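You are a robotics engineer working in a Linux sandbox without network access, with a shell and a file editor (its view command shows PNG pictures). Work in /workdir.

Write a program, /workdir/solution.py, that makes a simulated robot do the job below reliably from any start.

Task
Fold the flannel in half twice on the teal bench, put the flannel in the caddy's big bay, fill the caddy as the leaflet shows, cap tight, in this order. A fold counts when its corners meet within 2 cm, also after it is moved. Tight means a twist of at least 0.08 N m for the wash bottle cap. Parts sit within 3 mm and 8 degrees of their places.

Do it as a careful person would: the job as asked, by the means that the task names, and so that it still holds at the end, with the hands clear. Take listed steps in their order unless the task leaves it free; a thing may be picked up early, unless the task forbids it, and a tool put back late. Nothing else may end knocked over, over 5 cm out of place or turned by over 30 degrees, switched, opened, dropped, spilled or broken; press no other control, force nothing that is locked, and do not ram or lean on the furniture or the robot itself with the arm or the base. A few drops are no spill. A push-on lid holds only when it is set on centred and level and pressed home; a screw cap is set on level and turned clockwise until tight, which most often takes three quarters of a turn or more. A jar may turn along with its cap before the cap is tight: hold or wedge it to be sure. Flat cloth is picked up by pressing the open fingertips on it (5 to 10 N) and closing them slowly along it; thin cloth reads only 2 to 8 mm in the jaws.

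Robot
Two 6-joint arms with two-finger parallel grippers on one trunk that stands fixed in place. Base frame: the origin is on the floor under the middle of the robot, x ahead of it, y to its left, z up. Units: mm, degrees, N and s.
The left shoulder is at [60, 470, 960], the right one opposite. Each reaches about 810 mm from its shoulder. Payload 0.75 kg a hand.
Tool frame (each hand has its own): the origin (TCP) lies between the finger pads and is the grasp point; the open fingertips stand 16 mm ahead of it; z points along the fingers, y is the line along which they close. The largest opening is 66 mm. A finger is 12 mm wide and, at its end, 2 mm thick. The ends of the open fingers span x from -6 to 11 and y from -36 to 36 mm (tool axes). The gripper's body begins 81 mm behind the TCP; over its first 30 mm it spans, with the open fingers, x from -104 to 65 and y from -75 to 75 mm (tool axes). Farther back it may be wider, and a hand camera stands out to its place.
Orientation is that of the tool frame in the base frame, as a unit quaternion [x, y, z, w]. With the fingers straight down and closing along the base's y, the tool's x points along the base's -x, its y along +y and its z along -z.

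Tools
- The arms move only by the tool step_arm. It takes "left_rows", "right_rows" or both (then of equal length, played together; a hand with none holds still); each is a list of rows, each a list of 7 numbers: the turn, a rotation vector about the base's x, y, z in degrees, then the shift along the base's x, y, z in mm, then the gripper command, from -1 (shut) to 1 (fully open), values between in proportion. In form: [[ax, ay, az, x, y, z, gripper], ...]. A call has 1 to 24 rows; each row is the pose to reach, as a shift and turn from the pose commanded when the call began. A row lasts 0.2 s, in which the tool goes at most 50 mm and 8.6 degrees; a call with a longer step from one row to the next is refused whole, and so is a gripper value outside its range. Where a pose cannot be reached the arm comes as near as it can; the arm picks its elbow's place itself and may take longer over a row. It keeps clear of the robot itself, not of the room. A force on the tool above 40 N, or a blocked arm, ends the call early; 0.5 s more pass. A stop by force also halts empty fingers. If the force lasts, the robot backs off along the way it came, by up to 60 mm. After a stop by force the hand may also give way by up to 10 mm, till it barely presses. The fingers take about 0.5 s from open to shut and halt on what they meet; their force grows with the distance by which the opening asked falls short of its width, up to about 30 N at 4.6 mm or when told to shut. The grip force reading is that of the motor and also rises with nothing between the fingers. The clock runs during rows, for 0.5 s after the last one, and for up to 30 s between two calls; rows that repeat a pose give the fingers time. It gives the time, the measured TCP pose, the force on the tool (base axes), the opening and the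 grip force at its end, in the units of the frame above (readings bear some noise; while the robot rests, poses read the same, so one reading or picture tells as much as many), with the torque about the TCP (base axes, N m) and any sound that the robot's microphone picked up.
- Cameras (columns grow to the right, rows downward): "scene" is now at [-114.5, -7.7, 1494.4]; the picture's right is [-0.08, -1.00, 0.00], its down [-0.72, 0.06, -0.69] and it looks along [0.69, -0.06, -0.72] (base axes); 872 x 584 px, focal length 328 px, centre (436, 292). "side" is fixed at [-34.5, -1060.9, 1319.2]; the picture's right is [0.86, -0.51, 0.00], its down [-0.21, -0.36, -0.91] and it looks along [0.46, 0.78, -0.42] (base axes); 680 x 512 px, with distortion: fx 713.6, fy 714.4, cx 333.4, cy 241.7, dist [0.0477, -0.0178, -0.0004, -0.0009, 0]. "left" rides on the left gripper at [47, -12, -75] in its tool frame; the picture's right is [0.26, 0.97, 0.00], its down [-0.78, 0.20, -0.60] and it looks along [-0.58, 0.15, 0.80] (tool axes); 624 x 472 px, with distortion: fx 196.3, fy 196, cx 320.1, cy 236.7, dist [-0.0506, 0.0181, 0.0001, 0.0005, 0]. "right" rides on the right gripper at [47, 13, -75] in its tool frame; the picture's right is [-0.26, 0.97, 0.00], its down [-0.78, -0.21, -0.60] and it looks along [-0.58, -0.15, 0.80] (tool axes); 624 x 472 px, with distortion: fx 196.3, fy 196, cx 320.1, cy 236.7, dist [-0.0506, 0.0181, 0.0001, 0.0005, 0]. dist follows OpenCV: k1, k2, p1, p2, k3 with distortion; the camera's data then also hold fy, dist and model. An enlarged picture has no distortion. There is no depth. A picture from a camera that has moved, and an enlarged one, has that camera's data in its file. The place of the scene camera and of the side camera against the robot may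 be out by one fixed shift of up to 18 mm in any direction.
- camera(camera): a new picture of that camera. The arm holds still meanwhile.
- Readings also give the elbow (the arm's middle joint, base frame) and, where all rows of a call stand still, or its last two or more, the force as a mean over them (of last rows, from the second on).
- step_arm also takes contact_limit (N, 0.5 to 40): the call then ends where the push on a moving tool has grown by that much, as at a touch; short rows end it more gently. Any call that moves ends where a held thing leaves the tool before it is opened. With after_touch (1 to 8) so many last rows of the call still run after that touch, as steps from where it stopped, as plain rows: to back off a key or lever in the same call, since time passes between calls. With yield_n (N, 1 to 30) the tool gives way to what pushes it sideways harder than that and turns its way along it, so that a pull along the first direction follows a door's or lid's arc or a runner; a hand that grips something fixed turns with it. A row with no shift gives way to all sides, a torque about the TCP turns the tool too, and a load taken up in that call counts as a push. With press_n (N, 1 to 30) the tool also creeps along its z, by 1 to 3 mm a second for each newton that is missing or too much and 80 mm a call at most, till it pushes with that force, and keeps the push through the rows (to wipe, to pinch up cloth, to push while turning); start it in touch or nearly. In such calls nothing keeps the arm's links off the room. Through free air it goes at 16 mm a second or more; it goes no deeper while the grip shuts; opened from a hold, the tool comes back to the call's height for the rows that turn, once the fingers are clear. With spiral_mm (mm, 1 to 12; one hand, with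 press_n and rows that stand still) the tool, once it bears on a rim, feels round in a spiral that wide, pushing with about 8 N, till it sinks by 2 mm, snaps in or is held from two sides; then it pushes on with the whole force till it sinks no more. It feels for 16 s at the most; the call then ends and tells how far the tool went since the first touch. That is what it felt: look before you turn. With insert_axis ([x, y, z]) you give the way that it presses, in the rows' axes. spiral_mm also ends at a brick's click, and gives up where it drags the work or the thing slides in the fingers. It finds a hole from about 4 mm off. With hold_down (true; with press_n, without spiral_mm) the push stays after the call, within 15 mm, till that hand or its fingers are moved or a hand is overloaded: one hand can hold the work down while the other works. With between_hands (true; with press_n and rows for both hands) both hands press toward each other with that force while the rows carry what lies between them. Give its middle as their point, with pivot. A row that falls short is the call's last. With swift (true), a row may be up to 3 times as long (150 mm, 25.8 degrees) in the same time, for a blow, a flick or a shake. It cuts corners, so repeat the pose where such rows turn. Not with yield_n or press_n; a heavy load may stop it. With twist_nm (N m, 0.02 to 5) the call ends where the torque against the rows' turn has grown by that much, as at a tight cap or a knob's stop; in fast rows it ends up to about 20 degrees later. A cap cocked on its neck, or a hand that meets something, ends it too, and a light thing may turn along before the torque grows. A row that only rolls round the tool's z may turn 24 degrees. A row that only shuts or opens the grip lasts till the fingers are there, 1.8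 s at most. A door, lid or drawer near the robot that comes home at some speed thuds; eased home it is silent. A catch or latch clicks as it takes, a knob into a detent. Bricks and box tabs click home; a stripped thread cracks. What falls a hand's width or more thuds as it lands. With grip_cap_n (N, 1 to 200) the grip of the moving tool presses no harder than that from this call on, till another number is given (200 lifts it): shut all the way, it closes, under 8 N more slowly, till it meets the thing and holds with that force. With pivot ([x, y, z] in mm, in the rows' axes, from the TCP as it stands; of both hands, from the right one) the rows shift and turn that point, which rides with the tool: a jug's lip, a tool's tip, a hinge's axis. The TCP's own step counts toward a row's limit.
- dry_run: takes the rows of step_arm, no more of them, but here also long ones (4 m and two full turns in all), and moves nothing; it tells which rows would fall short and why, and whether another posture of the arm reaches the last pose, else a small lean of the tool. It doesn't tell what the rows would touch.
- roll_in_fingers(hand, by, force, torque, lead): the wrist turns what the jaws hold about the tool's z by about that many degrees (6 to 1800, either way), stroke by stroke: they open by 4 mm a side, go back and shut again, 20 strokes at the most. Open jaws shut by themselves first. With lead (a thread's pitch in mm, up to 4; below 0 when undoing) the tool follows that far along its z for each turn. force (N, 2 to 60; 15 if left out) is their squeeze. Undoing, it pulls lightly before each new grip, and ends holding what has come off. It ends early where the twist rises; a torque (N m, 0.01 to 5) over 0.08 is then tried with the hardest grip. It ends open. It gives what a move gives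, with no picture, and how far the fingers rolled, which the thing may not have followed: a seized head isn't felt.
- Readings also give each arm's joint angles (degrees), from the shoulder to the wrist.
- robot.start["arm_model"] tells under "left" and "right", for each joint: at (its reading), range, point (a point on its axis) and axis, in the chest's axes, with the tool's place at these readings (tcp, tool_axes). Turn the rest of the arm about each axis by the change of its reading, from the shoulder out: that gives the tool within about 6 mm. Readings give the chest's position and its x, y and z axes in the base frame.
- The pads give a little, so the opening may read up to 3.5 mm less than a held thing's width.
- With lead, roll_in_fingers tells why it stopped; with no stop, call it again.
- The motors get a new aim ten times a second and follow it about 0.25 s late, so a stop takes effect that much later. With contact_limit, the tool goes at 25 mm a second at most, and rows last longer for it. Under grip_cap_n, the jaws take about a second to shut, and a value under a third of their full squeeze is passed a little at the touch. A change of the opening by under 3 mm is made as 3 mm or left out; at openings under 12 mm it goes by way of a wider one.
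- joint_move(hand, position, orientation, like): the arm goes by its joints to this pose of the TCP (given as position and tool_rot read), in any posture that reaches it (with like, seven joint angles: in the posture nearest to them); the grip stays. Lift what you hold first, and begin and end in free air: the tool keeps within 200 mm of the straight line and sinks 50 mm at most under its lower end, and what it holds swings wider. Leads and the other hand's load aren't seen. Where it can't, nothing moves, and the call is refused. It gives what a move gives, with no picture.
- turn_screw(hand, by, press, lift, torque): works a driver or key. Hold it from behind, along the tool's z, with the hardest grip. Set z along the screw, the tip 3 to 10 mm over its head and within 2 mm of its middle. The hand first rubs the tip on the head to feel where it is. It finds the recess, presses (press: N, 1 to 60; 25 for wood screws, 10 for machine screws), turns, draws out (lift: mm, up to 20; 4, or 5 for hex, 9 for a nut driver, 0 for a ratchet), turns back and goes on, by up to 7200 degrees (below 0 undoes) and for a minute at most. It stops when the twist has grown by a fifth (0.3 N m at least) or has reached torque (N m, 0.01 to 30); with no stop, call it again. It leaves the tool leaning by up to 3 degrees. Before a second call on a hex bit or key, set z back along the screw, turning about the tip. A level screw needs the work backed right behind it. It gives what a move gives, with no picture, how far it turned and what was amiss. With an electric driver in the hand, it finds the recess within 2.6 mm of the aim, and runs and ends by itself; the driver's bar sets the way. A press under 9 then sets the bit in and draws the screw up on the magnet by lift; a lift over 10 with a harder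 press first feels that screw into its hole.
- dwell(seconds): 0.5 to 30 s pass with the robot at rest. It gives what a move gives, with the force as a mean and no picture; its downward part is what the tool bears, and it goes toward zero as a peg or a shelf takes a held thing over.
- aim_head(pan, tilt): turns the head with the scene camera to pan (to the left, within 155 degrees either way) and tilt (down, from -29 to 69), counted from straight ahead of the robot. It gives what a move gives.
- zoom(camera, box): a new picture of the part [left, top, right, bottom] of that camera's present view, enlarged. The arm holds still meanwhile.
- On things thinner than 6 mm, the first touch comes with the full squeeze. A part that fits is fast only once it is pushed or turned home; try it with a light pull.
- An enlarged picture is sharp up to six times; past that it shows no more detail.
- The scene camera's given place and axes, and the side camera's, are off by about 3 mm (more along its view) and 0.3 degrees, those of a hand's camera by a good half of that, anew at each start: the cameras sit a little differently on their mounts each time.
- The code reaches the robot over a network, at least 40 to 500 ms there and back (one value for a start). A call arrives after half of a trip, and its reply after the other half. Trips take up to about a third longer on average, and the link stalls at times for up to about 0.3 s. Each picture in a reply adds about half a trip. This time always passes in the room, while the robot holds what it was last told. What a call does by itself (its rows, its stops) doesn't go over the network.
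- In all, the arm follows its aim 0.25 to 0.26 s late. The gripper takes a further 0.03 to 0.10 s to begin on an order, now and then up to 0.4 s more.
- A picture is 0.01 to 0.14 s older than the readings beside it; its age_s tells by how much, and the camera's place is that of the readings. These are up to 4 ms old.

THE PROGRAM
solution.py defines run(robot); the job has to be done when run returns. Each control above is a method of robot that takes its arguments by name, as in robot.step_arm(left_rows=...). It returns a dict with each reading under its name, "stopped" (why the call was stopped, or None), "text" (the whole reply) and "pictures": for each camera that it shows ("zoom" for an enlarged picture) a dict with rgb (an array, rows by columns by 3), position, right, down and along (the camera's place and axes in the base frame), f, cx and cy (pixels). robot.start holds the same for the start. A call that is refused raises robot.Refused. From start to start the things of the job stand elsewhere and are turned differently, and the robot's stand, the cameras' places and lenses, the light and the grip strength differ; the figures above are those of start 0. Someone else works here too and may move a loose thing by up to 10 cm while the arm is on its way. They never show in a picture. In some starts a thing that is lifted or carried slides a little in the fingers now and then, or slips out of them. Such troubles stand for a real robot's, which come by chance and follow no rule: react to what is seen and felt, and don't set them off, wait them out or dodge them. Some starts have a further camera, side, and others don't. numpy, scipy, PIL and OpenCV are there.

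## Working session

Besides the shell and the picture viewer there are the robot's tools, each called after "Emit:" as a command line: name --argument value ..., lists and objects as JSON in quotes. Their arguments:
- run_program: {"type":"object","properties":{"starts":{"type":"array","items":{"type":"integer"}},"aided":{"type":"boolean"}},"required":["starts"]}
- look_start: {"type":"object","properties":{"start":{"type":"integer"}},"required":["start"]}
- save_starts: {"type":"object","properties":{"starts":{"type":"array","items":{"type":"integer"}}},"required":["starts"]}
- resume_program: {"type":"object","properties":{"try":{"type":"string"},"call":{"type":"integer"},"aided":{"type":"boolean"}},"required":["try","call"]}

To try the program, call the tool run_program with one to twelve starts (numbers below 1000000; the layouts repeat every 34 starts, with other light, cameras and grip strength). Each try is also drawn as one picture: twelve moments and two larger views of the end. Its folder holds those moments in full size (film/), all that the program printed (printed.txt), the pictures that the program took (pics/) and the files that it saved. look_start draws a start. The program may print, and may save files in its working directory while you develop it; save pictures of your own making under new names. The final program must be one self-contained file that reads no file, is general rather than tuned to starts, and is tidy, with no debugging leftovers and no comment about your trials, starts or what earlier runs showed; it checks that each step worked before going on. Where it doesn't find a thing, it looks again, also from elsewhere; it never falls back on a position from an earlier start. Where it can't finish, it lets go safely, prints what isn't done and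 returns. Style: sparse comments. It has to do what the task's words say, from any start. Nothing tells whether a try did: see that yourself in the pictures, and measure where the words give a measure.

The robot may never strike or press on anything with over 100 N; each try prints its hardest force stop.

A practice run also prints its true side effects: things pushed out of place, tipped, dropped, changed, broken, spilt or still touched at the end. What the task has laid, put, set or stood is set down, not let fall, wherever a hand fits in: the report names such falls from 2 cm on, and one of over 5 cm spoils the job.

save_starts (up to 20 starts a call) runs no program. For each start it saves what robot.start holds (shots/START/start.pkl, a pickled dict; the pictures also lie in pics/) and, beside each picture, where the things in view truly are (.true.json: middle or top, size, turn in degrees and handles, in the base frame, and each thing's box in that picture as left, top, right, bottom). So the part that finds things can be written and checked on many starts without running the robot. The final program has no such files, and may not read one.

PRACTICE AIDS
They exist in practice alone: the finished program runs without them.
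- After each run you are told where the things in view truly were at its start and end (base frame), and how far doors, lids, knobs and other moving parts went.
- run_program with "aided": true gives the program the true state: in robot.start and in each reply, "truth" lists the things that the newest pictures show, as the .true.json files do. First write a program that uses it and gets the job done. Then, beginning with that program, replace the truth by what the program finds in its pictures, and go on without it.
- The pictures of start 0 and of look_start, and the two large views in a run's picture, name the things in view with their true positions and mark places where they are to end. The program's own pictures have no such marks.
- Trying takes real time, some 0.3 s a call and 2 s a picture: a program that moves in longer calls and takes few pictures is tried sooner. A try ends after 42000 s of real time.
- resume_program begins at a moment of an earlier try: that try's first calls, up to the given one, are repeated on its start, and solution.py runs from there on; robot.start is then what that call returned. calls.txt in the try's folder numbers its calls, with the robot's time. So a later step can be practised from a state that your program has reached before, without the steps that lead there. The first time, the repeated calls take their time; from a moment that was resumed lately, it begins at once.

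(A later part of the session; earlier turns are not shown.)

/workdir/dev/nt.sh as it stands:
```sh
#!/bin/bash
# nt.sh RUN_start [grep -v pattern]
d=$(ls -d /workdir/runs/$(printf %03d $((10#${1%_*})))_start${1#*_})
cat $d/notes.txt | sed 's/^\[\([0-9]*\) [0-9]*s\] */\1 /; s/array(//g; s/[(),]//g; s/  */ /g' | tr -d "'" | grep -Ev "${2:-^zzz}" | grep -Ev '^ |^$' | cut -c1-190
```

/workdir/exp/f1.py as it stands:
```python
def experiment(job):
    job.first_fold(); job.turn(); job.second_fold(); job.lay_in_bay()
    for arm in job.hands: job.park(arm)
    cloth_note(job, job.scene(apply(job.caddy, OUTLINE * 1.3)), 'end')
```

```bash
cd /workdir/dev && cat kc.py | head -40; for s in 27 6 5 0; do ./nt.sh 164_$s 'press |line|tips|follow' | grep -A9 'CHECKPOINT beside' | cut -c1-150; done
```

```text
# kc.py cols width RUN_start:call,call ... : kept scene views cropped about the orange blob
from lib import *
cols,w=int(sys.argv[1]),int(sys.argv[2]); ims=[];names=[]
import re,ast
for a in sys.argv[3:]:
    rs,sel=a.split(':'); r,s=rs.split('_'); calls=[int(x) for x in sel.split(',')]
    T={int(m[1]):np.array(ast.literal_eval(m[2]),float) for m in re.finditer(r'\[(\d+) \d+s\] +TRUE \w+ (\[\[.*\]\])',open('/workdir/runs/%03d_start%s/notes.txt'%(int(r),s)).read())}
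    for v,k in kept_views(int(r),int(s),calls):
        n=int(k['file'][-7:-4]); im=bgr(v.rgb)
        m=(redness(v)>0.62).astype(np.uint8); m=cv2.morphologyEx(cv2.morphologyEx(m,cv2.MORPH_OPEN,np.ones((7,7))),cv2.MORPH_CLOSE,np.ones((25,25)))
        _,lab,st,c=cv2.connectedComponentsWithStats(m); j=1+st[1:,4].argmax(); x,y,W,H=st[j,:4]; h=int(max(W,H*1.2)*.62); cx,cy=x+W//2,y+H//2
        ims.append(cv2.resize(cv2.getRectSubPix(im,(2*h,int(1.6*h)),(float(cx),float(cy))),(w,int(w*.8)),interpolation=cv2.INTER_CUBIC)); names.append(rs+' %d %s'%(n,k.get('what')))
save(montage(ims,cols,names,1.0)); print(len(ims))
202 CHECKPOINT beside
211 crease 2.90
215 CHECKPOINT draped
219 TRUE pressed [[630 27 1] [620 42 6] [617 49 5] [619 45 1]] top 43.00 AB 21 DC 8 max 26
227 packet [[-75.0 70.0] [-66.0 -74.0] [64.0 -74.0] [56.0 80.0]] [153.36 155.51] 2.77 45.00
227 TRUE packet [[622 -53 9] [612 -51 13] [607 -43 11] [609 -42 10]] top 31.00 AB 17 DC 10 max 18
227 CHECKPOINT inside
227 knock 151.02 -152.71 -173.59
233 TRUE dragged [[634 -28 9] [619 -14 27] [620 -26 12] [622 -27 9]] top 31.00 AB 12 DC 19 max 27
237 packet [[-65.0 95.0] [-45.0 -47.0] [94.0 -38.0] [83.0 104.0]] [156.66 145.52] 4.90 45.00
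206 CHECKPOINT beside
215 crease 1.70
219 CHECKPOINT draped
225 TRUE pressed [[598 94 1] [574 114 5] [577 118 2] [580 110 3]] top 52.00 AB 24 DC 6 max 32
233 packet [[-43.0 131.0] [-78.0 3.0] [46.0 -34.0] [92.0 109.0]] [155.81 165.17] -14.80 45.00
233 TRUE packet [[641 17 20] [624 15 26] [620 34 36] [626 30 32]] top 48.00 AB 23 DC 22 max 31
240 TRUE dragged [[634 -21 9] [615 -23 13] [612 -1 12] [618 -5 10]] top 39.00 AB 23 DC 22 max 30
244 packet [[-65.0 90.0] [-82.0 -42.0] [42.0 -77.0] [78.0 52.0]] [148.66 161.81] -13.42 45.00
244 TRUE packet [[634 -23 9] [615 -25 13] [612 -3 12] [618 -6 10]] top 39.00 AB 23 DC 22 max 30
244 CHECKPOINT inside
215 CHECKPOINT beside
224 crease 2.20
228 CHECKPOINT draped
234 TRUE pressed [[642 -19 1] [631 3 3] [633 4 1] [634 -7 3]] top 51.00 AB 15 DC 3 max 25
242 packet [[-68.0 92.0] [-77.0 -52.0] [72.0 -70.0] [73.0 78.0]] [156.35 157.23] -4.13 45.00
242 TRUE packet [[674 -102 9] [671 -94 13] [670 -91 12] [667 -97 10]] top 27.00 AB 9 DC 3 max 12
242 CHECKPOINT inside
242 knock 150.75 -171.87 -152.66
249 TRUE dragged [[688 -78 9] [688 -74 11] [688 -75 9] [687 -76 9]] top 36.00 AB 2 DC 2 max 4
253 packet [[-44.0 96.0] [-42.0 -29.0] [105.0 -40.0] [108.0 91.0]] [161.31 135.76] -1.75 45.00
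265 CHECKPOINT beside
274 crease 3.60
278 CHECKPOINT draped
282 TRUE pressed [[587 64 1] [562 97 4] [560 96 2] [565 92 1]] top 42.00 AB 36 DC 3 max 42
290 packet [[-68.0 79.0] [-68.0 -64.0] [70.0 -78.0] [67.0 77.0]] [157.53 156.93] -1.91 45.00
290 TRUE packet [[586 -26 9] [566 -8 13] [561 -3 11] [565 -1 9]] top 27.00 AB 33 DC 7 max 34
290 CHECKPOINT inside
290 knock 147.55 -156.77 -162.15
296 TRUE dragged [[585 12 9] [567 31 23] [568 15 12] [571 13 9]] top 29.00 AB 14 DC 19 max 30
300 packet [[-67.0 95.0] [-43.0 -41.0] [98.0 -33.0] [83.0 111.0]] [160.38 149.99] 5.79 45.00
```

```bash
cd /workdir && cat dev/harness.py; cat exp/f8.py; ls src; wc -l src/*
```

```text
# ---- dev harness (never in the final file)
import pickle, time, base64, zlib, traceback
np.set_printoptions(linewidth=200, suppress=True, precision=2)
_NOTES = []
class Logged:
    def __init__(s, robot, first=0):
        s._r = robot; s.n = first; s.start = robot.start; s.Refused = robot.Refused; s.log = [(first, 'start', {}, s._slim(robot.start))]
        s.truth = {}; s._truth(robot.start); s.clock = robot.start.get('clock', 0)
    def _truth(s, r):
        t = r.get('truth')
        if t: s.last_truth = t
    def _slim(s, r):
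        r = dict(r); r['pictures'] = {k: {a: b for a, b in p.items() if a != 'rgb'} for k, p in (r.get('pictures') or {}).items()}
        return r
    def __getattr__(s, name):
        f = getattr(s._r, name)
        def call(**kw):
            r = f(**kw); s.n += 1; s.log.append((s.n, name, kw, s._slim(r))); s._truth(r); s.clock = r.get('clock', s.clock)
            if r.get('stopped'): note('STOP', r['stopped'])
            if 'heard' in r.get('text', ''): note('SOUND', [l for l in r['text'].split('\n') if 'heard' in l])
            return r
        return call
_ROBOT = [None]
def note(*a):
    r = _ROBOT[0]
    line = ('[%d %.0fs] ' % (r.n, r.clock) if r else '') + ' '.join(('%.2f' % x) if isinstance(x, float) else str(x) for x in a)
    _NOTES.append(line)
    if r is None: print(line)
    else:
        with open('notes.txt', 'a') as f: f.write(line + '\n')
KEPT = ('Part', 'Solid', 'Pattern')
def _plain(o):
    if isinstance(o, View): return ('__view__', {k: v for k, v in o.__dict__.items() if k not in ('rgb', 'hidden')})
    if type(o).__name__ in KEPT: return ('__obj__', type(o).__name__, _plain(o.__dict__))
    if isinstance(o, dict): return {k: _plain(v) for k, v in o.items() if k not in ('robot', 'pictures', 'dev_at')}
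    if type(o) in (list, tuple): return type(o)(_plain(v) for v in o)
    if type(o).__name__ == 'Arm': return ('__arm__', o.side)
    return o
def checkpoint(job, name):
    if _ROBOT[0] is None: return
    st = dict(call=job.robot.n, job=_plain(job.__dict__), left=_plain(job.left.__dict__), right=_plain(job.right.__dict__))
    name += '+' * sum(('CHECKPOINT ' + name) == l.split('] ', 1)[-1].rstrip('+') for l in _NOTES)
    pickle.dump(st, open('ck_%s.pkl' % name, 'wb')); note('CHECKPOINT', name)
def restore(robot, st):
    job = Job.__new__(Job); arms = {side: Arm.__new__(Arm) for side in ('left', 'right')}
    def back(o):
        if type(o) is tuple and len(o) > 1 and isinstance(o[0], str):
            if o[0] == '__arm__': return arms[o[1]]
            if o[0] == '__view__':
                v = View.__new__(View); v.__dict__.update(o[1]); v.hidden = np.zeros(v.size[::-1].astype(int), bool); return v
            if o[0] == '__obj__':
                c = globals()[o[1]]; v = c.__new__(c); v.__dict__.update(back(o[2])); return v
        if isinstance(o, dict): return {k: back(v) for k, v in o.items()}
        if type(o) in (list, tuple): return type(o)(back(v) for v in o)
        return o
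    for side, a in arms.items(): a.adrift = False; a.push = 0.0; a.__dict__.update(back(st[side])); a.robot = robot; a.limits[2, 0] = 19 * DEG
    job.__dict__.update(back(st['job'])); job.robot = robot
    job.__dict__.setdefault('area', job.caddy[:3, 3].copy())
    if isinstance(job.leaflet, Solid): job.leaflet = inv(job.leaflet.back) @ pose((-87, 0, 0))
    job.__dict__.setdefault('load', None)
    job.__dict__.setdefault('parts', [Part(name) for name in KINDS for _ in range(2 if name == 'adapter' else 1)])
    job.__dict__.setdefault('pattern', None); job.hands = job.left, job.right
    for p in job.parts: p.__dict__.setdefault('upset', False)
    return job
def keep(name, **things):
    pickle.dump(_plain(things), open('%s.pkl' % name, 'wb'))
def keep_view(view, **more):
    if _ROBOT[0] is None: return
    d = dict(view.__dict__); d['hidden'] = zlib.compress(np.packbits(d['hidden']).tobytes()); d['jpg'] = cv2.imencode('.png', d.pop('rgb'))[1]
    pickle.dump(dict(view=('__view__', d), truth=_ROBOT[0].__dict__.get('last_truth'), **_plain(more)), open('view_%03d.pkl' % _ROBOT[0].n, 'wb'))
def true_thing(robot, name):
    return [t for t in robot.__dict__.get('last_truth', []) if t['name'] == name]
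def run(robot):
    st = pickle.loads(zlib.decompress(base64.b64decode(STATE))) if STATE else None
    robot = Logged(robot, st['call'] if st else 0); _ROBOT[0] = robot; t0 = time.time()
    try:
        experiment(restore(robot, st) if st else Job(robot))
    except Exception:
        note(traceback.format_exc()); print(traceback.format_exc()[-150:])
    note('END wall', time.time() - t0, 'cpu', time.process_time())
    pickle.dump(robot.log, open('log.pkl', 'wb'))
def tip_height(arm):
    return min(apply(arm.T, (x, y * arm.width / 2, TIP))[2] for x in (-2, 10) for y in (-1, 1)) - BENCH
def cloth_note(job, view, what, **more):
    keep_view(view, what=what, **more)
    f = true_thing(job.robot, 'flannel'); c = true_thing(job.robot, 'record care caddy')
    if c: job.off = np.r_[job.caddy[:2, 3] - c[0]['centre'][:2], 0]
    if not f: return
    P = np.array(f[0]['own_corners']) + getattr(job, 'off', 0) - UP * BENCH
    D = np.linalg.norm(P[:, None] - P[None], axis=2)
    note('   TRUE', what, np.round(P).astype(int).tolist(), 'top', f[0]['top_z'] - BENCH, 'AB %.0f DC %.0f max %.0f' % (D[0, 3], D[1, 2], D.max()))
def _stopped(self, *a):
    Exception.__init__(self, *a); note('STOPPED', *a)
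Stopped.__init__ = _stopped
def experiment(job):
    steps = job.steps()
    job.do(steps[job.caddy is not None:3])
a_geom.py
b_arm.py
c_fit.py
d_shapes.py
e_room.py
f_flannel.py
m_bench.py
p_parts.py
q_fold.py
y_job.py
z_main.py
   242 src/a_geom.py
   330 src/b_arm.py
   224 src/c_fit.py
   196 src/d_shapes.py
    82 src/e_room.py
    79 src/f_flannel.py
   111 src/m_bench.py
   426 src/p_parts.py
   429 src/q_fold.py
    31 src/y_job.py
     3 src/z_main.py
  2153 total
```

```bash
cd /workdir/dev && python3 kc.py 4 420 164_27:202,219,227,237 164_6:206,225,244,263 164_5:215,234,242,253 164_14:118,211,238,270
```

```text
16
```

View /workdir/tmp/a.png

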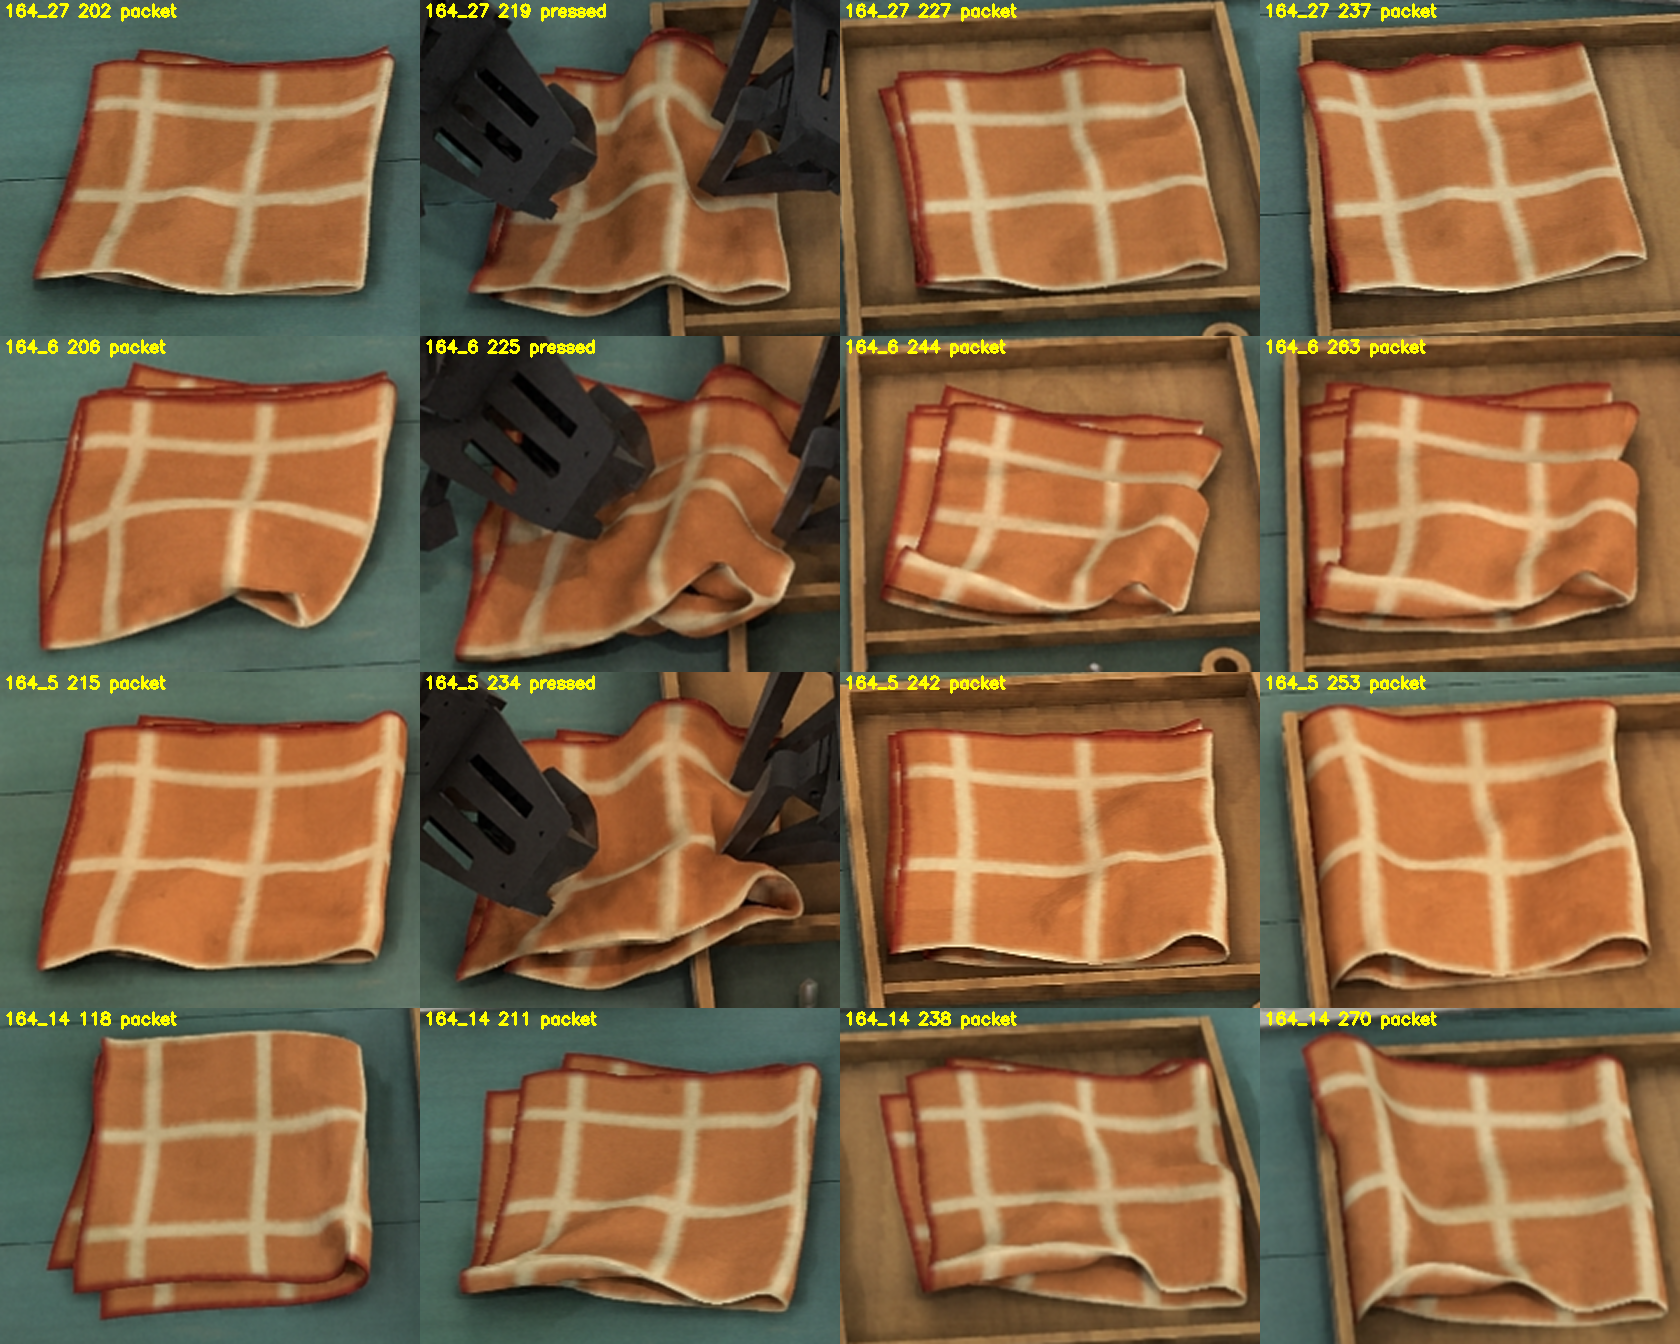

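```bash
cd /workdir/dev && cat sel2.sh; for s in 0 2 5 6 7 9 14 15 27; do echo -n "$s: "; grep -E 'TRUE (flannel|gathered|pinched|lifted)' ../runs/164_start$s/notes.txt | sed -E 's/^\[([0-9]+) [0-9]+s\] +TRUE (\w)\w+ .*top ([0-9]+).* (AB.*) max.*/\1\2 t\3 \4/' | tr '\n' '|'; echo; done
```

```text
# sel2.sh what RUN_start... -> RUN_start:call of the first view of this kind after placed2
w=$1; shift
for a in "$@"; do r=${a%_*}; s=${a#*_}; echo -n "$a:"; awk -v w="TRUE ($w)" '/CHECKPOINT placed2/{f=1} f&&$0~w{printf "%s ", substr($1,2); exit}' ../runs/${r}_start$s/notes.txt; done
0: 32f t4 AB 304 DC 304|45f t3 AB 302 DC 303|58p t16 AB 263 DC 267|62l t178 AB 10 DC 5|71f t14 AB 11 DC 5|84f t13 AB 12 DC 5|95g t23 AB 10 DC 4|98p t27 AB 11 DC 4|102l t182 AB 12 DC 5|111f t26 AB 26 DC 2|
2: 32f t4 AB 304 DC 302|45f t4 AB 304 DC 302|58p t19 AB 262 DC 265|62l t176 AB 10 DC 9|71f t14 AB 11 DC 2|84f t14 AB 12 DC 2|95g t23 AB 11 DC 2|98p t24 AB 11 DC 2|102l t176 AB 16 DC 9|113f t31 AB 21 DC 8|
5: 33f t4 AB 305 DC 303|46f t3 AB 299 DC 304|58p t16 AB 263 DC 265|62l t180 AB 9 DC 6|71f t14 AB 10 DC 3|85f t14 AB 12 DC 4|100g t22 AB 10 DC 4|103p t22 AB 11 DC 2|107l t176 AB 11 DC 21|118f t27 AB 15 DC 4|
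6: 32f t4 AB 303 DC 304|46f t3 AB 303 DC 304|58p t16 AB 263 DC 268|62l t181 AB 9 DC 9|71f t15 AB 10 DC 4|83f t14 AB 11 DC 4|93g t20 AB 10 DC 5|96p t23 AB 9 DC 4|100l t173 AB 5 DC 4|111f t31 AB 17 DC 5|
7: 32f t4 AB 303 DC 304|47f t3 AB 302 DC 304|61p t16 AB 263 DC 266|65l t182 AB 10 DC 5|74f t15 AB 13 DC 4|89f t14 AB 12 DC 5|105g t21 AB 11 DC 6|108p t25 AB 9 DC 5|112l t176 AB 6 DC 6|123f t21 AB 9 DC 2|
9: 32f t4 AB 304 DC 304|44f t4 AB 304 DC 304|55p t16 AB 266 DC 267|59l t175 AB 11 DC 6|68f t14 AB 12 DC 3|82f t14 AB 12 DC 4|93g t21 AB 10 DC 4|96p t23 AB 11 DC 3|100l t175 AB 13 DC 6|111f t33 AB 23 DC 3|
14: 32f t7 AB 304 DC 303|46f t4 AB 301 DC 300|57p t15 AB 262 DC 260|61l t173 AB 11 DC 26|70f t19 AB 16 DC 12|84f t17 AB 16 DC 14|99g t19 AB 14 DC 14|102p t20 AB 20 DC 18|106l t176 AB 20 DC 20|117f t32 AB 24 DC 19|
15: 32f t4 AB 303 DC 304|40f t3 AB 302 DC 304|52p t15 AB 267 DC 251|56l t174 AB 11 DC 35|65f t18 AB 16 DC 11|78f t17 AB 17 DC 16|97f t17 AB 17 DC 16|107g t19 AB 14 DC 16|110p t24 AB 23 DC 23|114l t178 AB 23 DC 18|123f t28 AB 19 DC 21|
27: 32f t4 AB 304 DC 304|44f t3 AB 302 DC 304|56p t16 AB 262 DC 267|60l t178 AB 10 DC 8|69f t14 AB 11 DC 3|82f t14 AB 12 DC 3|93g t22 AB 11 DC 3|96p t25 AB 11 DC 4|100l t177 AB 14 DC 6|109f t20 AB 19 DC 5|
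```

```bash
cd /workdir/dev && cat f1.py; python3 f1.py 164; python3 f1.py 162; python3 f1.py 156; ./nt.sh 164_14 'sight|follow' | sed -n '1,30p' | cut -c1-200;  ./nt.sh 164_15 'sight|follow' | sed -n '4,26p' | cut -c1-200
```

```text
# f1.py RUN..: fold-1 result: B-A, C-D in the strip's frame (along +: short), pinch data
import sys,glob,re,numpy as np,ast
for a in sys.argv[1:]:
  for d in sorted(glob.glob('/workdir/runs/%s'%(a.replace('_','_start') if '_' in a else a+'_*'))):
    L=[re.sub(r'\[\d+ \d+s\] *','',l.strip()) for l in open(d+'/notes.txt')]
    if 'CHECKPOINT fold1' not in L: continue
    k=L.index('CHECKPOINT fold1'); g=lambda t: np.array(ast.literal_eval(t[t.index('['):t.rindex(']')+1]),float)
    P=g(next(t for t in L[k:] if t.startswith('TRUE flannel'))); H=[g(t) for t in L[:k] if t.startswith('TRUE lifted')]
    print(d.split('/')[-1],'B-A',P[3]-P[0],'C-D',P[2]-P[1],'hang z',H[-1][:,2] if H else '',[t[6:] for t in L[:k] if t.startswith('ridge')])
164_start0 B-A [11. -2. -2.] C-D [ 4. -3. -1.] hang z [22. 28. 24. 28.] ['left 2.20 [-39.3, 42.5]', 'right 2.20 [-41.8, 43.0]']
164_start14 B-A [ 11. -11.  -2.] C-D [10. -7.  0.] hang z [23. 31. 38. 28.] ['left 2.00 [-39.0, 45.8]', 'right 1.70 [-41.5, 41.3]']
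164_start15 B-A [ 12. -10.  -2.] C-D [ 8. -7.  0.] hang z [23. 48. 26. 30.] ['left 2.10 [-40.3, 43.3]', 'right 2.10 [-41.8, None]']
164_start16 B-A [11. -5. -2.] C-D [ 4. -4. -1.] hang z [19. 31. 27. 27.] ['left 2.10 [-40.0, 45.0]', 'right 2.10 [-41.3, 42.3]']
164_start2 B-A [11. -2. -2.] C-D [ 1. -2. -1.] hang z [20. 28. 24. 28.] ['left 2.00 [-39.3, 45.0]', 'right 2.00 [-40.3, 44.3]']
164_start27 B-A [11. -2. -2.] C-D [ 3. -1. -1.] hang z [25. 30. 25. 31.] ['left 2.20 [-38.7, 45.0]', 'right 2.10 [-41.0, 43.2]']
164_start5 B-A [ 9. -4. -2.] C-D [ 0. -2. -2.] hang z [20. 32. 28. 27.] ['left 2.20 [-40.7, 43.7]', 'right 2.20 [-39.7, 43.0]']
164_start6 B-A [ 9. -3. -2.] C-D [ 2. -3. -1.] hang z [22. 32. 30. 28.] ['left 2.30 [-39.5, 42.2]', 'right 2.00 [-39.7, 44.0]']
164_start7 B-A [12. -3. -2.] C-D [ 3. -2. -1.] hang z [22. 32. 28. 28.] ['left 2.00 [-39.0, 43.5]', 'right 2.00 [-40.5, 43.2]']
164_start9 B-A [11. -3. -2.] C-D [ 2. -2. -1.] hang z [20. 26. 23. 28.] ['left 6.50 [-41.5, 43.0]', 'right 2.20 [-40.0, 44.2]']
162_start0 B-A [12. -1. -2.] C-D [ 2. -1. -1.] hang z [23. 28. 26. 29.] ['left 2.20 [-38.5, 44.0]', 'right 2.20 [-41.5, 42.8]']
162_start12 B-A [11. -4. -2.] C-D [ 4. -2. -1.] hang z [23. 28. 25. 30.] ['left 2.00 [-39.8, 43.0]', 'right 2.00 [-41.5, 41.8]']
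162_start14 B-A [11. -2. -2.] C-D [ 2. -2. -1.] hang z [21. 31. 28. 28.] ['left 2.00 [-39.8, 45.3]', 'right 2.00 [-42.0, 41.8]']
162_start27 B-A [13. -3. -1.] C-D [ 1. -1. -1.] hang z [23. 26. 23. 31.] ['left 2.10 [-40.2, 42.0]', 'right 1.90 [-41.2, 42.5]']
162_start4 B-A [12. -3. -2.] C-D [ 1. -1. -1.] hang z [21. 33. 32. 27.] ['left 2.20 [-37.8, 45.5]', 'right 2.20 [-40.3, 42.3]']
162_start7 B-A [12. -2. -1.] C-D [ 3. -1. -1.] hang z [22. 28. 25. 29.] ['left 2.00 [-39.5, 44.0]', 'right 2.00 [-43.5, 40.7]']
162_start8 B-A [15. -1. -1.] C-D [ 1.  1. -2.] hang z [24. 30. 28. 32.] ['left 2.00 [-41.5, 41.8]', 'right 2.00 [-42.2, 42.2]']
162_start9 B-A [12. -3. -1.] C-D [ 2. -1. -1.] hang z [21. 33. 31. 28.] ['left 2.20 [-40.2, 44.0]', 'right 2.20 [-40.8, 43.2]']
156_start1 B-A [11. -4. -2.] C-D [ 3. -2. -1.] hang z [21. 30. 26. 29.] ['left 1.90 [-41.5, 42.0]', 'right 1.90 [-38.0, 44.8]']
156_start13 B-A [11. -2. -2.] C-D [ 1. -2. -1.] hang z [22. 29. 28. 28.] ['left 2.30 [-38.0, 45.3]', 'right 2.00 [-40.7, 42.7]']
156_start2 B-A [11. -3. -2.] C-D [ 2. -3. -1.] hang z [21. 25. 22. 29.] ['left 3.50 [-38.3, 46.0]', 'right 2.00 [-40.8, 44.0]']
156_start28 B-A [11. -3. -2.] C-D [ 3. -3. -1.] hang z [20. 33. 32. 25.] ['left 2.10 [-40.2, 45.2]', 'right 2.10 [-41.0, 41.7]']
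156_start3 B-A [11. -4. -2.] C-D [ 5. -4.  0.] hang z [24. 28. 25. 31.] ['left 2.20 [-39.2, 44.0]', 'right 2.20 [-40.0, 43.5]']
156_start5 B-A [12. -4. -2.] C-D [ 3. -2. -1.] hang z [20. 30. 26. 29.] ['left 5.30 [-41.5, 43.5]', 'right 2.20 [-39.5, 44.3]']
7 survey 0.77 0.93 1026 [ 428.71 -168.52 757.23] [ 0.13 0.22 -0.15]
31 CHECKPOINT cal
32 outline [[248.0 264.0] [368.0 -10.0] [638.0 100.0] [528.0 380.0]] [314.6 307.3] 22.44
32 TRUE flannel [[247 265 1] [369 -11 1] [649 106 4] [528 382 3]] top 7.00 AB 304 DC 303 max 432
36 press [left 1.7 push 5.0 f 8.3 [-1.8 1.5] right -0.3 push 5.0 f 3.4 [-4.5 -5. ]]
37 press [right -0.3 push 6.6 f 3.9 [-7.5 -9.4]]
38 press [right -0.3 push 7.7 f 3.1 [0.4 0.6]]
39 press [right -0.3 push 9.6 f 4.3 [1.7 1.7]]
40 slid [left [-2.8 5.2 5.7] right [ 4.8 6.2 -0.6]]
46 outline [[227.0 255.0] [248.0 -43.0] [544.0 -25.0] [527.0 272.0]] [310.87 303.37] 3.51
46 TRUE flannel [[227 256 1] [247 -45 1] [546 -27 1] [528 273 3]] top 4.00 AB 301 DC 300 max 426
46 CHECKPOINT placed1
50 line left 3.00
51 line right -1.25
53 press [left 1.3 push 6.0 f 7.2 [-4.5 3.4] right -0.3 push 6.0 f 2.2 [-2. -0.6]]
54 press [right -0.3 push 9.8 f 5.8 [-1.6 -1.7]]
54 tips [left [0.24 0.13 0.94] right [-1.08 -0.23 -0.75]]
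57 TRUE pinched [[248 259 1] [266 -43 1] [526 -30 1] [510 270 2]] top 15.00 AB 262 DC 260 max 401
58 ridge left 2.00 [-39.0 45.8]
59 ridge right 1.70 [-41.5 41.3]
61 TRUE lifted [[380 267 23] [388 -33 31] [412 -40 38] [383 258 28]] top 173.00 AB 11 DC 26 max 309
62 CHECKPOINT hung1
65 CHECKPOINT fold1
70 outline [[319.0 267.0] [326.0 -33.0] [480.0 -34.0] [475.0 259.0]] [158.08 311.02] 0.19
70 TRUE flannel [[320 270 3] [327 -34 1] [337 -41 1] [331 259 1]] top 19.00 AB 16 DC 12 max 311
74 press [left 1.9 push 5.0 f 10.4 [-6.8 2.6] right -0.2 push 5.0 f 2.9 [-3.5 -5.6]]
75 press [right -0.4 push 7.1 f 2.6 [-1.9 -2. ]]
76 press [right -0.6 push 9.5 f 6.5 [-2.3 -4.9]]
78 slid [left [-7.7 7.6 6.5] right [ 3.8 2.8 -2. ]]
84 outline [[230.0 91.0] [241.0 -54.0] [534.0 -30.0] [529.0 115.0]] [309.1 152.06] 4.15
32 TRUE flannel [[254 497 1] [261 195 1] [565 197 1] [557 499 3]] top 4.00 AB 303 DC 304 max 432
35 press [left 0.2 push 8.0 f 8.6 [-2.8 1.7]]
36 towed [ 0. -95. 0.] [-4.4 6. 8.9] -0.08
40 outline [[250.0 404.0] [258.0 104.0] [558.0 107.0] [550.0 407.0]] [312.1 308.21] 1.05
40 TRUE flannel [[258 406 1] [264 103 1] [568 104 1] [560 407 3]] top 3.00 AB 302 DC 304 max 433
40 CHECKPOINT placed1
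44 line left 3.75
45 line right 1.00
47 press [left 0.8 push 6.0 f 5.7 [-3.2 0. ] right -0.0 push 6.0 f 3.3 [-1.9 -5.3]]
48 press [right -0.2 push 8.7 f 4.6 [-4.5 -5. ]]
49 press [right -0.1 push 10.1 f 5.7 [-1.1 -1.3]]
49 tips [left [-0.22 0.83 0.5 ] right [0.54 0.95 2.93]]
52 TRUE pinched [[271 411 1] [275 108 1] [526 99 1] [538 401 3]] top 15.00 AB 267 DC 251 max 403
53 ridge left 2.10 [-40.3 43.3]
54 ridge right 2.10 [-41.8 None]
56 TRUE lifted [[400 406 23] [381 106 48] [408 101 26] [407 401 30]] top 174.00 AB 11 DC 35 max 305
57 CHECKPOINT hung1
60 CHECKPOINT fold1
65 outline [[269.0 423.0] [263.0 125.0] [413.0 115.0] [424.0 414.0]] [157.02 308.24] -2.29
65 TRUE flannel [[270 426 3] [266 125 1] [274 118 1] [282 416 1]] top 18.00 AB 16 DC 11 max 308
70 press [left 1.2 push 5.0 f 9.8 [-4.6 0.8] right 1.1 push 5.0 f 5.2 [ -5.2 -12.1]]
72 slid [left [-5.7 4.4 5.9] right [ 7. 10.6 -2.2]]
78 outline [[229.0 230.0] [244.0 86.0] [539.0 122.0] [525.0 268.0]] [310.19 150.76] 6.67
```

```bash
cd /workdir/dev && for r in 156 162 164; do python3 pk.py $r | awk '/^1[0-9][0-9]_/{name=$1; first=1; next} {if(first){raw=$5" "$6" "$7" "$8; first=0}} / X/{if(!done[name]){b=$5" "$6" "$7" "$8; getline; done[name]=1; printf "%-12s raw %-24s before %-24s after %s %s %s %s\n", name, raw, b, $5,$6,$7,$8}}'; done; cat ../src/f_flannel.py
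```

```text
156_start1   raw 7,15 15,26 14,20 t27     before 14,12 20,22 19,16 t17    after 10,11 11,21 8,14 t30
156_start13  raw 10,19 18,11 14,10 t22    before 12,18 20,10 20,12 t20    after 12,17 19,10 18,11 t21
156_start2   raw 9,15 17,23 16,15 t32     before 14,14 23,21 21,16 t21    after 5,17 4,30 -7,22 t43
156_start28  raw 12,15 21,-6 21,-4 t29    before 14,17 20,-6 21,-3 t19    after 14,17 21,-6 21,-3 t20
156_start3   raw 10,19 19,28 17,10 t30    before 7,20 17,22 15,9 t24      after 5,19 6,14 1,4 t35
156_start5   raw 6,8 18,13 17,10 t26      before 15,17 31,28 33,29 t23    after 18,15 28,23 29,22 t28
162_start0   raw -16,97 28,31 21,2 t35    before -20,94 17,23 -10,2 t21   after 32,90 28,13 -5,4 t46
162_start12  raw 7,14 22,18 17,13 t37     before 6,11 22,15 25,15 t23     after 8,10 29,15 23,13 t29
162_start14  raw 12,15 18,22 16,15 t25    before 19,20 23,23 22,19 t18    after 13,21 13,26 4,23 t37
162_start27  raw 4,20 12,-6 8,-9 t40      before 7,25 13,3 14,5 t26       after 0,24 5,9 -8,5 t41
162_start4   raw 7,8 13,4 11,-2 t24       before 14,8 17,3 17,4 t18       after 14,9 12,1 10,0 t28
162_start7   raw 4,5 14,-4 11,-8 t34      before 4,6 14,-2 14,-1 t24      after 6,7 10,2 -1,-5 t40
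162_start8   raw 16,17 22,22 22,17 t25    before 21,13 23,17 24,17 t17    after 19,13 19,17 18,17 t29
162_start9   raw 3,11 11,-8 6,-15 t30     before 3,10 12,-3 11,-6 t20     after 2,12 10,-3 -5,-9 t31
164_start0   raw 20,17 26,17 25,15 t26    before 24,22 27,28 29,26 t17    after 24,22 22,26 17,21 t27
164_start14  raw 2,24 29,27 15,14 t32     before 7,23 37,27 20,17 t28     after 6,19 34,25 20,13 t38
164_start15  raw 1,19 30,14 13,2 t28      before 12,16 42,13 26,2 t25     after 21,20 52,18 33,4 t35
164_start2   raw 11,18 15,19 14,11 t31    before 19,12 22,13 23,9 t28     after 16,13 17,15 14,8 t41
164_start27  raw 8,17 15,18 14,14 t20     before 17,13 20,14 20,14 t20    after 12,12 11,14 2,10 t31
164_start5   raw 8,12 19,15 17,12 t27     before 13,9 24,12 23,13 t20     after 4,7 11,5 8,4 t27
164_start6   raw 9,14 14,10 11,14 t31     before 13,20 20,24 18,28 t31    after 9,18 11,25 -6,16 t48
164_start7   raw 6,7 13,11 12,9 t21       before 11,15 17,21 17,22 t17    after 13,14 19,21 3,19 t48
164_start9   raw 10,21 22,-2 20,-2 t33    before 16,23 18,-3 23,-1 t31    after 11,20 13,3 13,2 t44
# ---------------------------------------------------------------- seeing the flannel

HALF = 151.5
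SQUARE = np.array([[-1, 1, 0], [-1, -1, 0], [1, -1, 0], [1, 1, 0]], float)


def redness(view):
    way, strength, _ = tones(view)
    return strength * np.cos(way * DEG)


def flannel_points(view, low, high, height, least=0.45, step=1.0):
    """The points of the bench's plan that the flannel covers within these bounds."""
    plan = Plan(low, high, step)
    red, valid = plan.warp(view, BENCH + height, redness(view))
    labels, count = ndimage.label(closed(ndimage.binary_opening((red > least) & valid), 7 / step))
    sizes = np.bincount(labels.ravel())[1:]
    points = plan.xy[labels == sizes.argmax() + 1] if count else np.zeros((0, 2))
    return np.c_[points, np.full(len(points), BENCH)]


class Outline:
    """The flannel's outline: its pose, half sizes, and corners from near left round by near right."""

    def __init__(self, points):
        middle, size, turn = cv2.minAreaRect(points[:, :2].astype(np.float32))
        local = apply(inv(flat_pose(*middle, wrap(turn, 90))), points)
        self.points, self.half = points, np.ptp(local, axis=0) / 2
        self.corners = points[(local @ SQUARE.T).argmax(0)]

    @property
    def yaw(self):
        near_left, near_right, far_right, far_left = self.corners
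        return heading(far_left + far_right - near_left - near_right + np.cross(near_left + far_left - near_right - far_right, UP))

    @property
    def T(self):
        return flat_pose(*self.corners.mean(0)[:2], self.yaw)

    def measures(self, short, long, within):
        return np.abs(2 * np.sort(self.half[:2]) - (short, long)).max() < within

    def folded_corner(self, turn=0):
        """For the packet, turned so far from having its loose corners at the far left: a frame where its creases meet,
        with x toward the open side and y toward the loose ends."""
        T = self.T @ flat_pose(0, 0, turn, 0)
        x, y, _ = apply(inv(T), self.points).T
        return T @ pose((x[np.abs(y - 38) < 6].min(), y[np.abs(x - 45) < 10].min(), 0))

    def creases_from(self, corner):
        """For the packet with its loose corners at this frame: how far back along its x and y the creases lie."""
        x, y, _ = -apply(inv(corner), self.points).T
        return vec(x[np.abs(y - y.min() - 35) < 8].max(), y[np.abs(x - x.min() - 42) < 8].max())

    def reddest_sides(self, red):
        """Along each of its two axes: on which side, 1 or -1, the points' redness shows a hem."""
        def hem(out, along):
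            return np.median([red[(np.abs(along - at) < 3) & (out > 40)].max(initial=0) for at in range(-45, 46, 9)])

        x, y, _ = apply(inv(self.T), self.points).T
        return np.sign([hem(x, y) - hem(-x, y), hem(y, x) - hem(-y, x)])

    def complete(self):
        """Makes up, from the other three, a corner of the open flannel whose tip is hidden."""
        excess = self.corners.T @ (1, -1, 1, -1)
        for k in (0, 2):
            if excess @ unit(self.corners[k - 2] - self.corners[k]) > 3:
                self.corners[k] -= excess


def line_near(view, guess, ahead, within):
    """Where a cream line that runs square to ahead passes near guess; None if none shows."""
    steps = np.arange(-within - 8, within + 8.1, 0.5)
    pixels = view.project(guess + steps[:, None, None] * ahead + np.arange(-12, 13)[:, None] * np.cross(UP, ahead))
    red = np.ma.masked_array(view.pick(redness(view), pixels), ~view.sees(pixels, 1))
    profile = np.ma.median(np.ma.masked_less(red, 0.1), 1)
    dips = ndimage.gaussian_filter1d((np.ma.median(profile) - profile).filled(0), 4) * (np.abs(steps) <= within)
    near = (dips > dips.max() / 2) & (np.abs(steps - steps[dips.argmax()]) < 8)
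    return guess + ahead * steps[near].mean() if dips.max() > 0.12 else None
```

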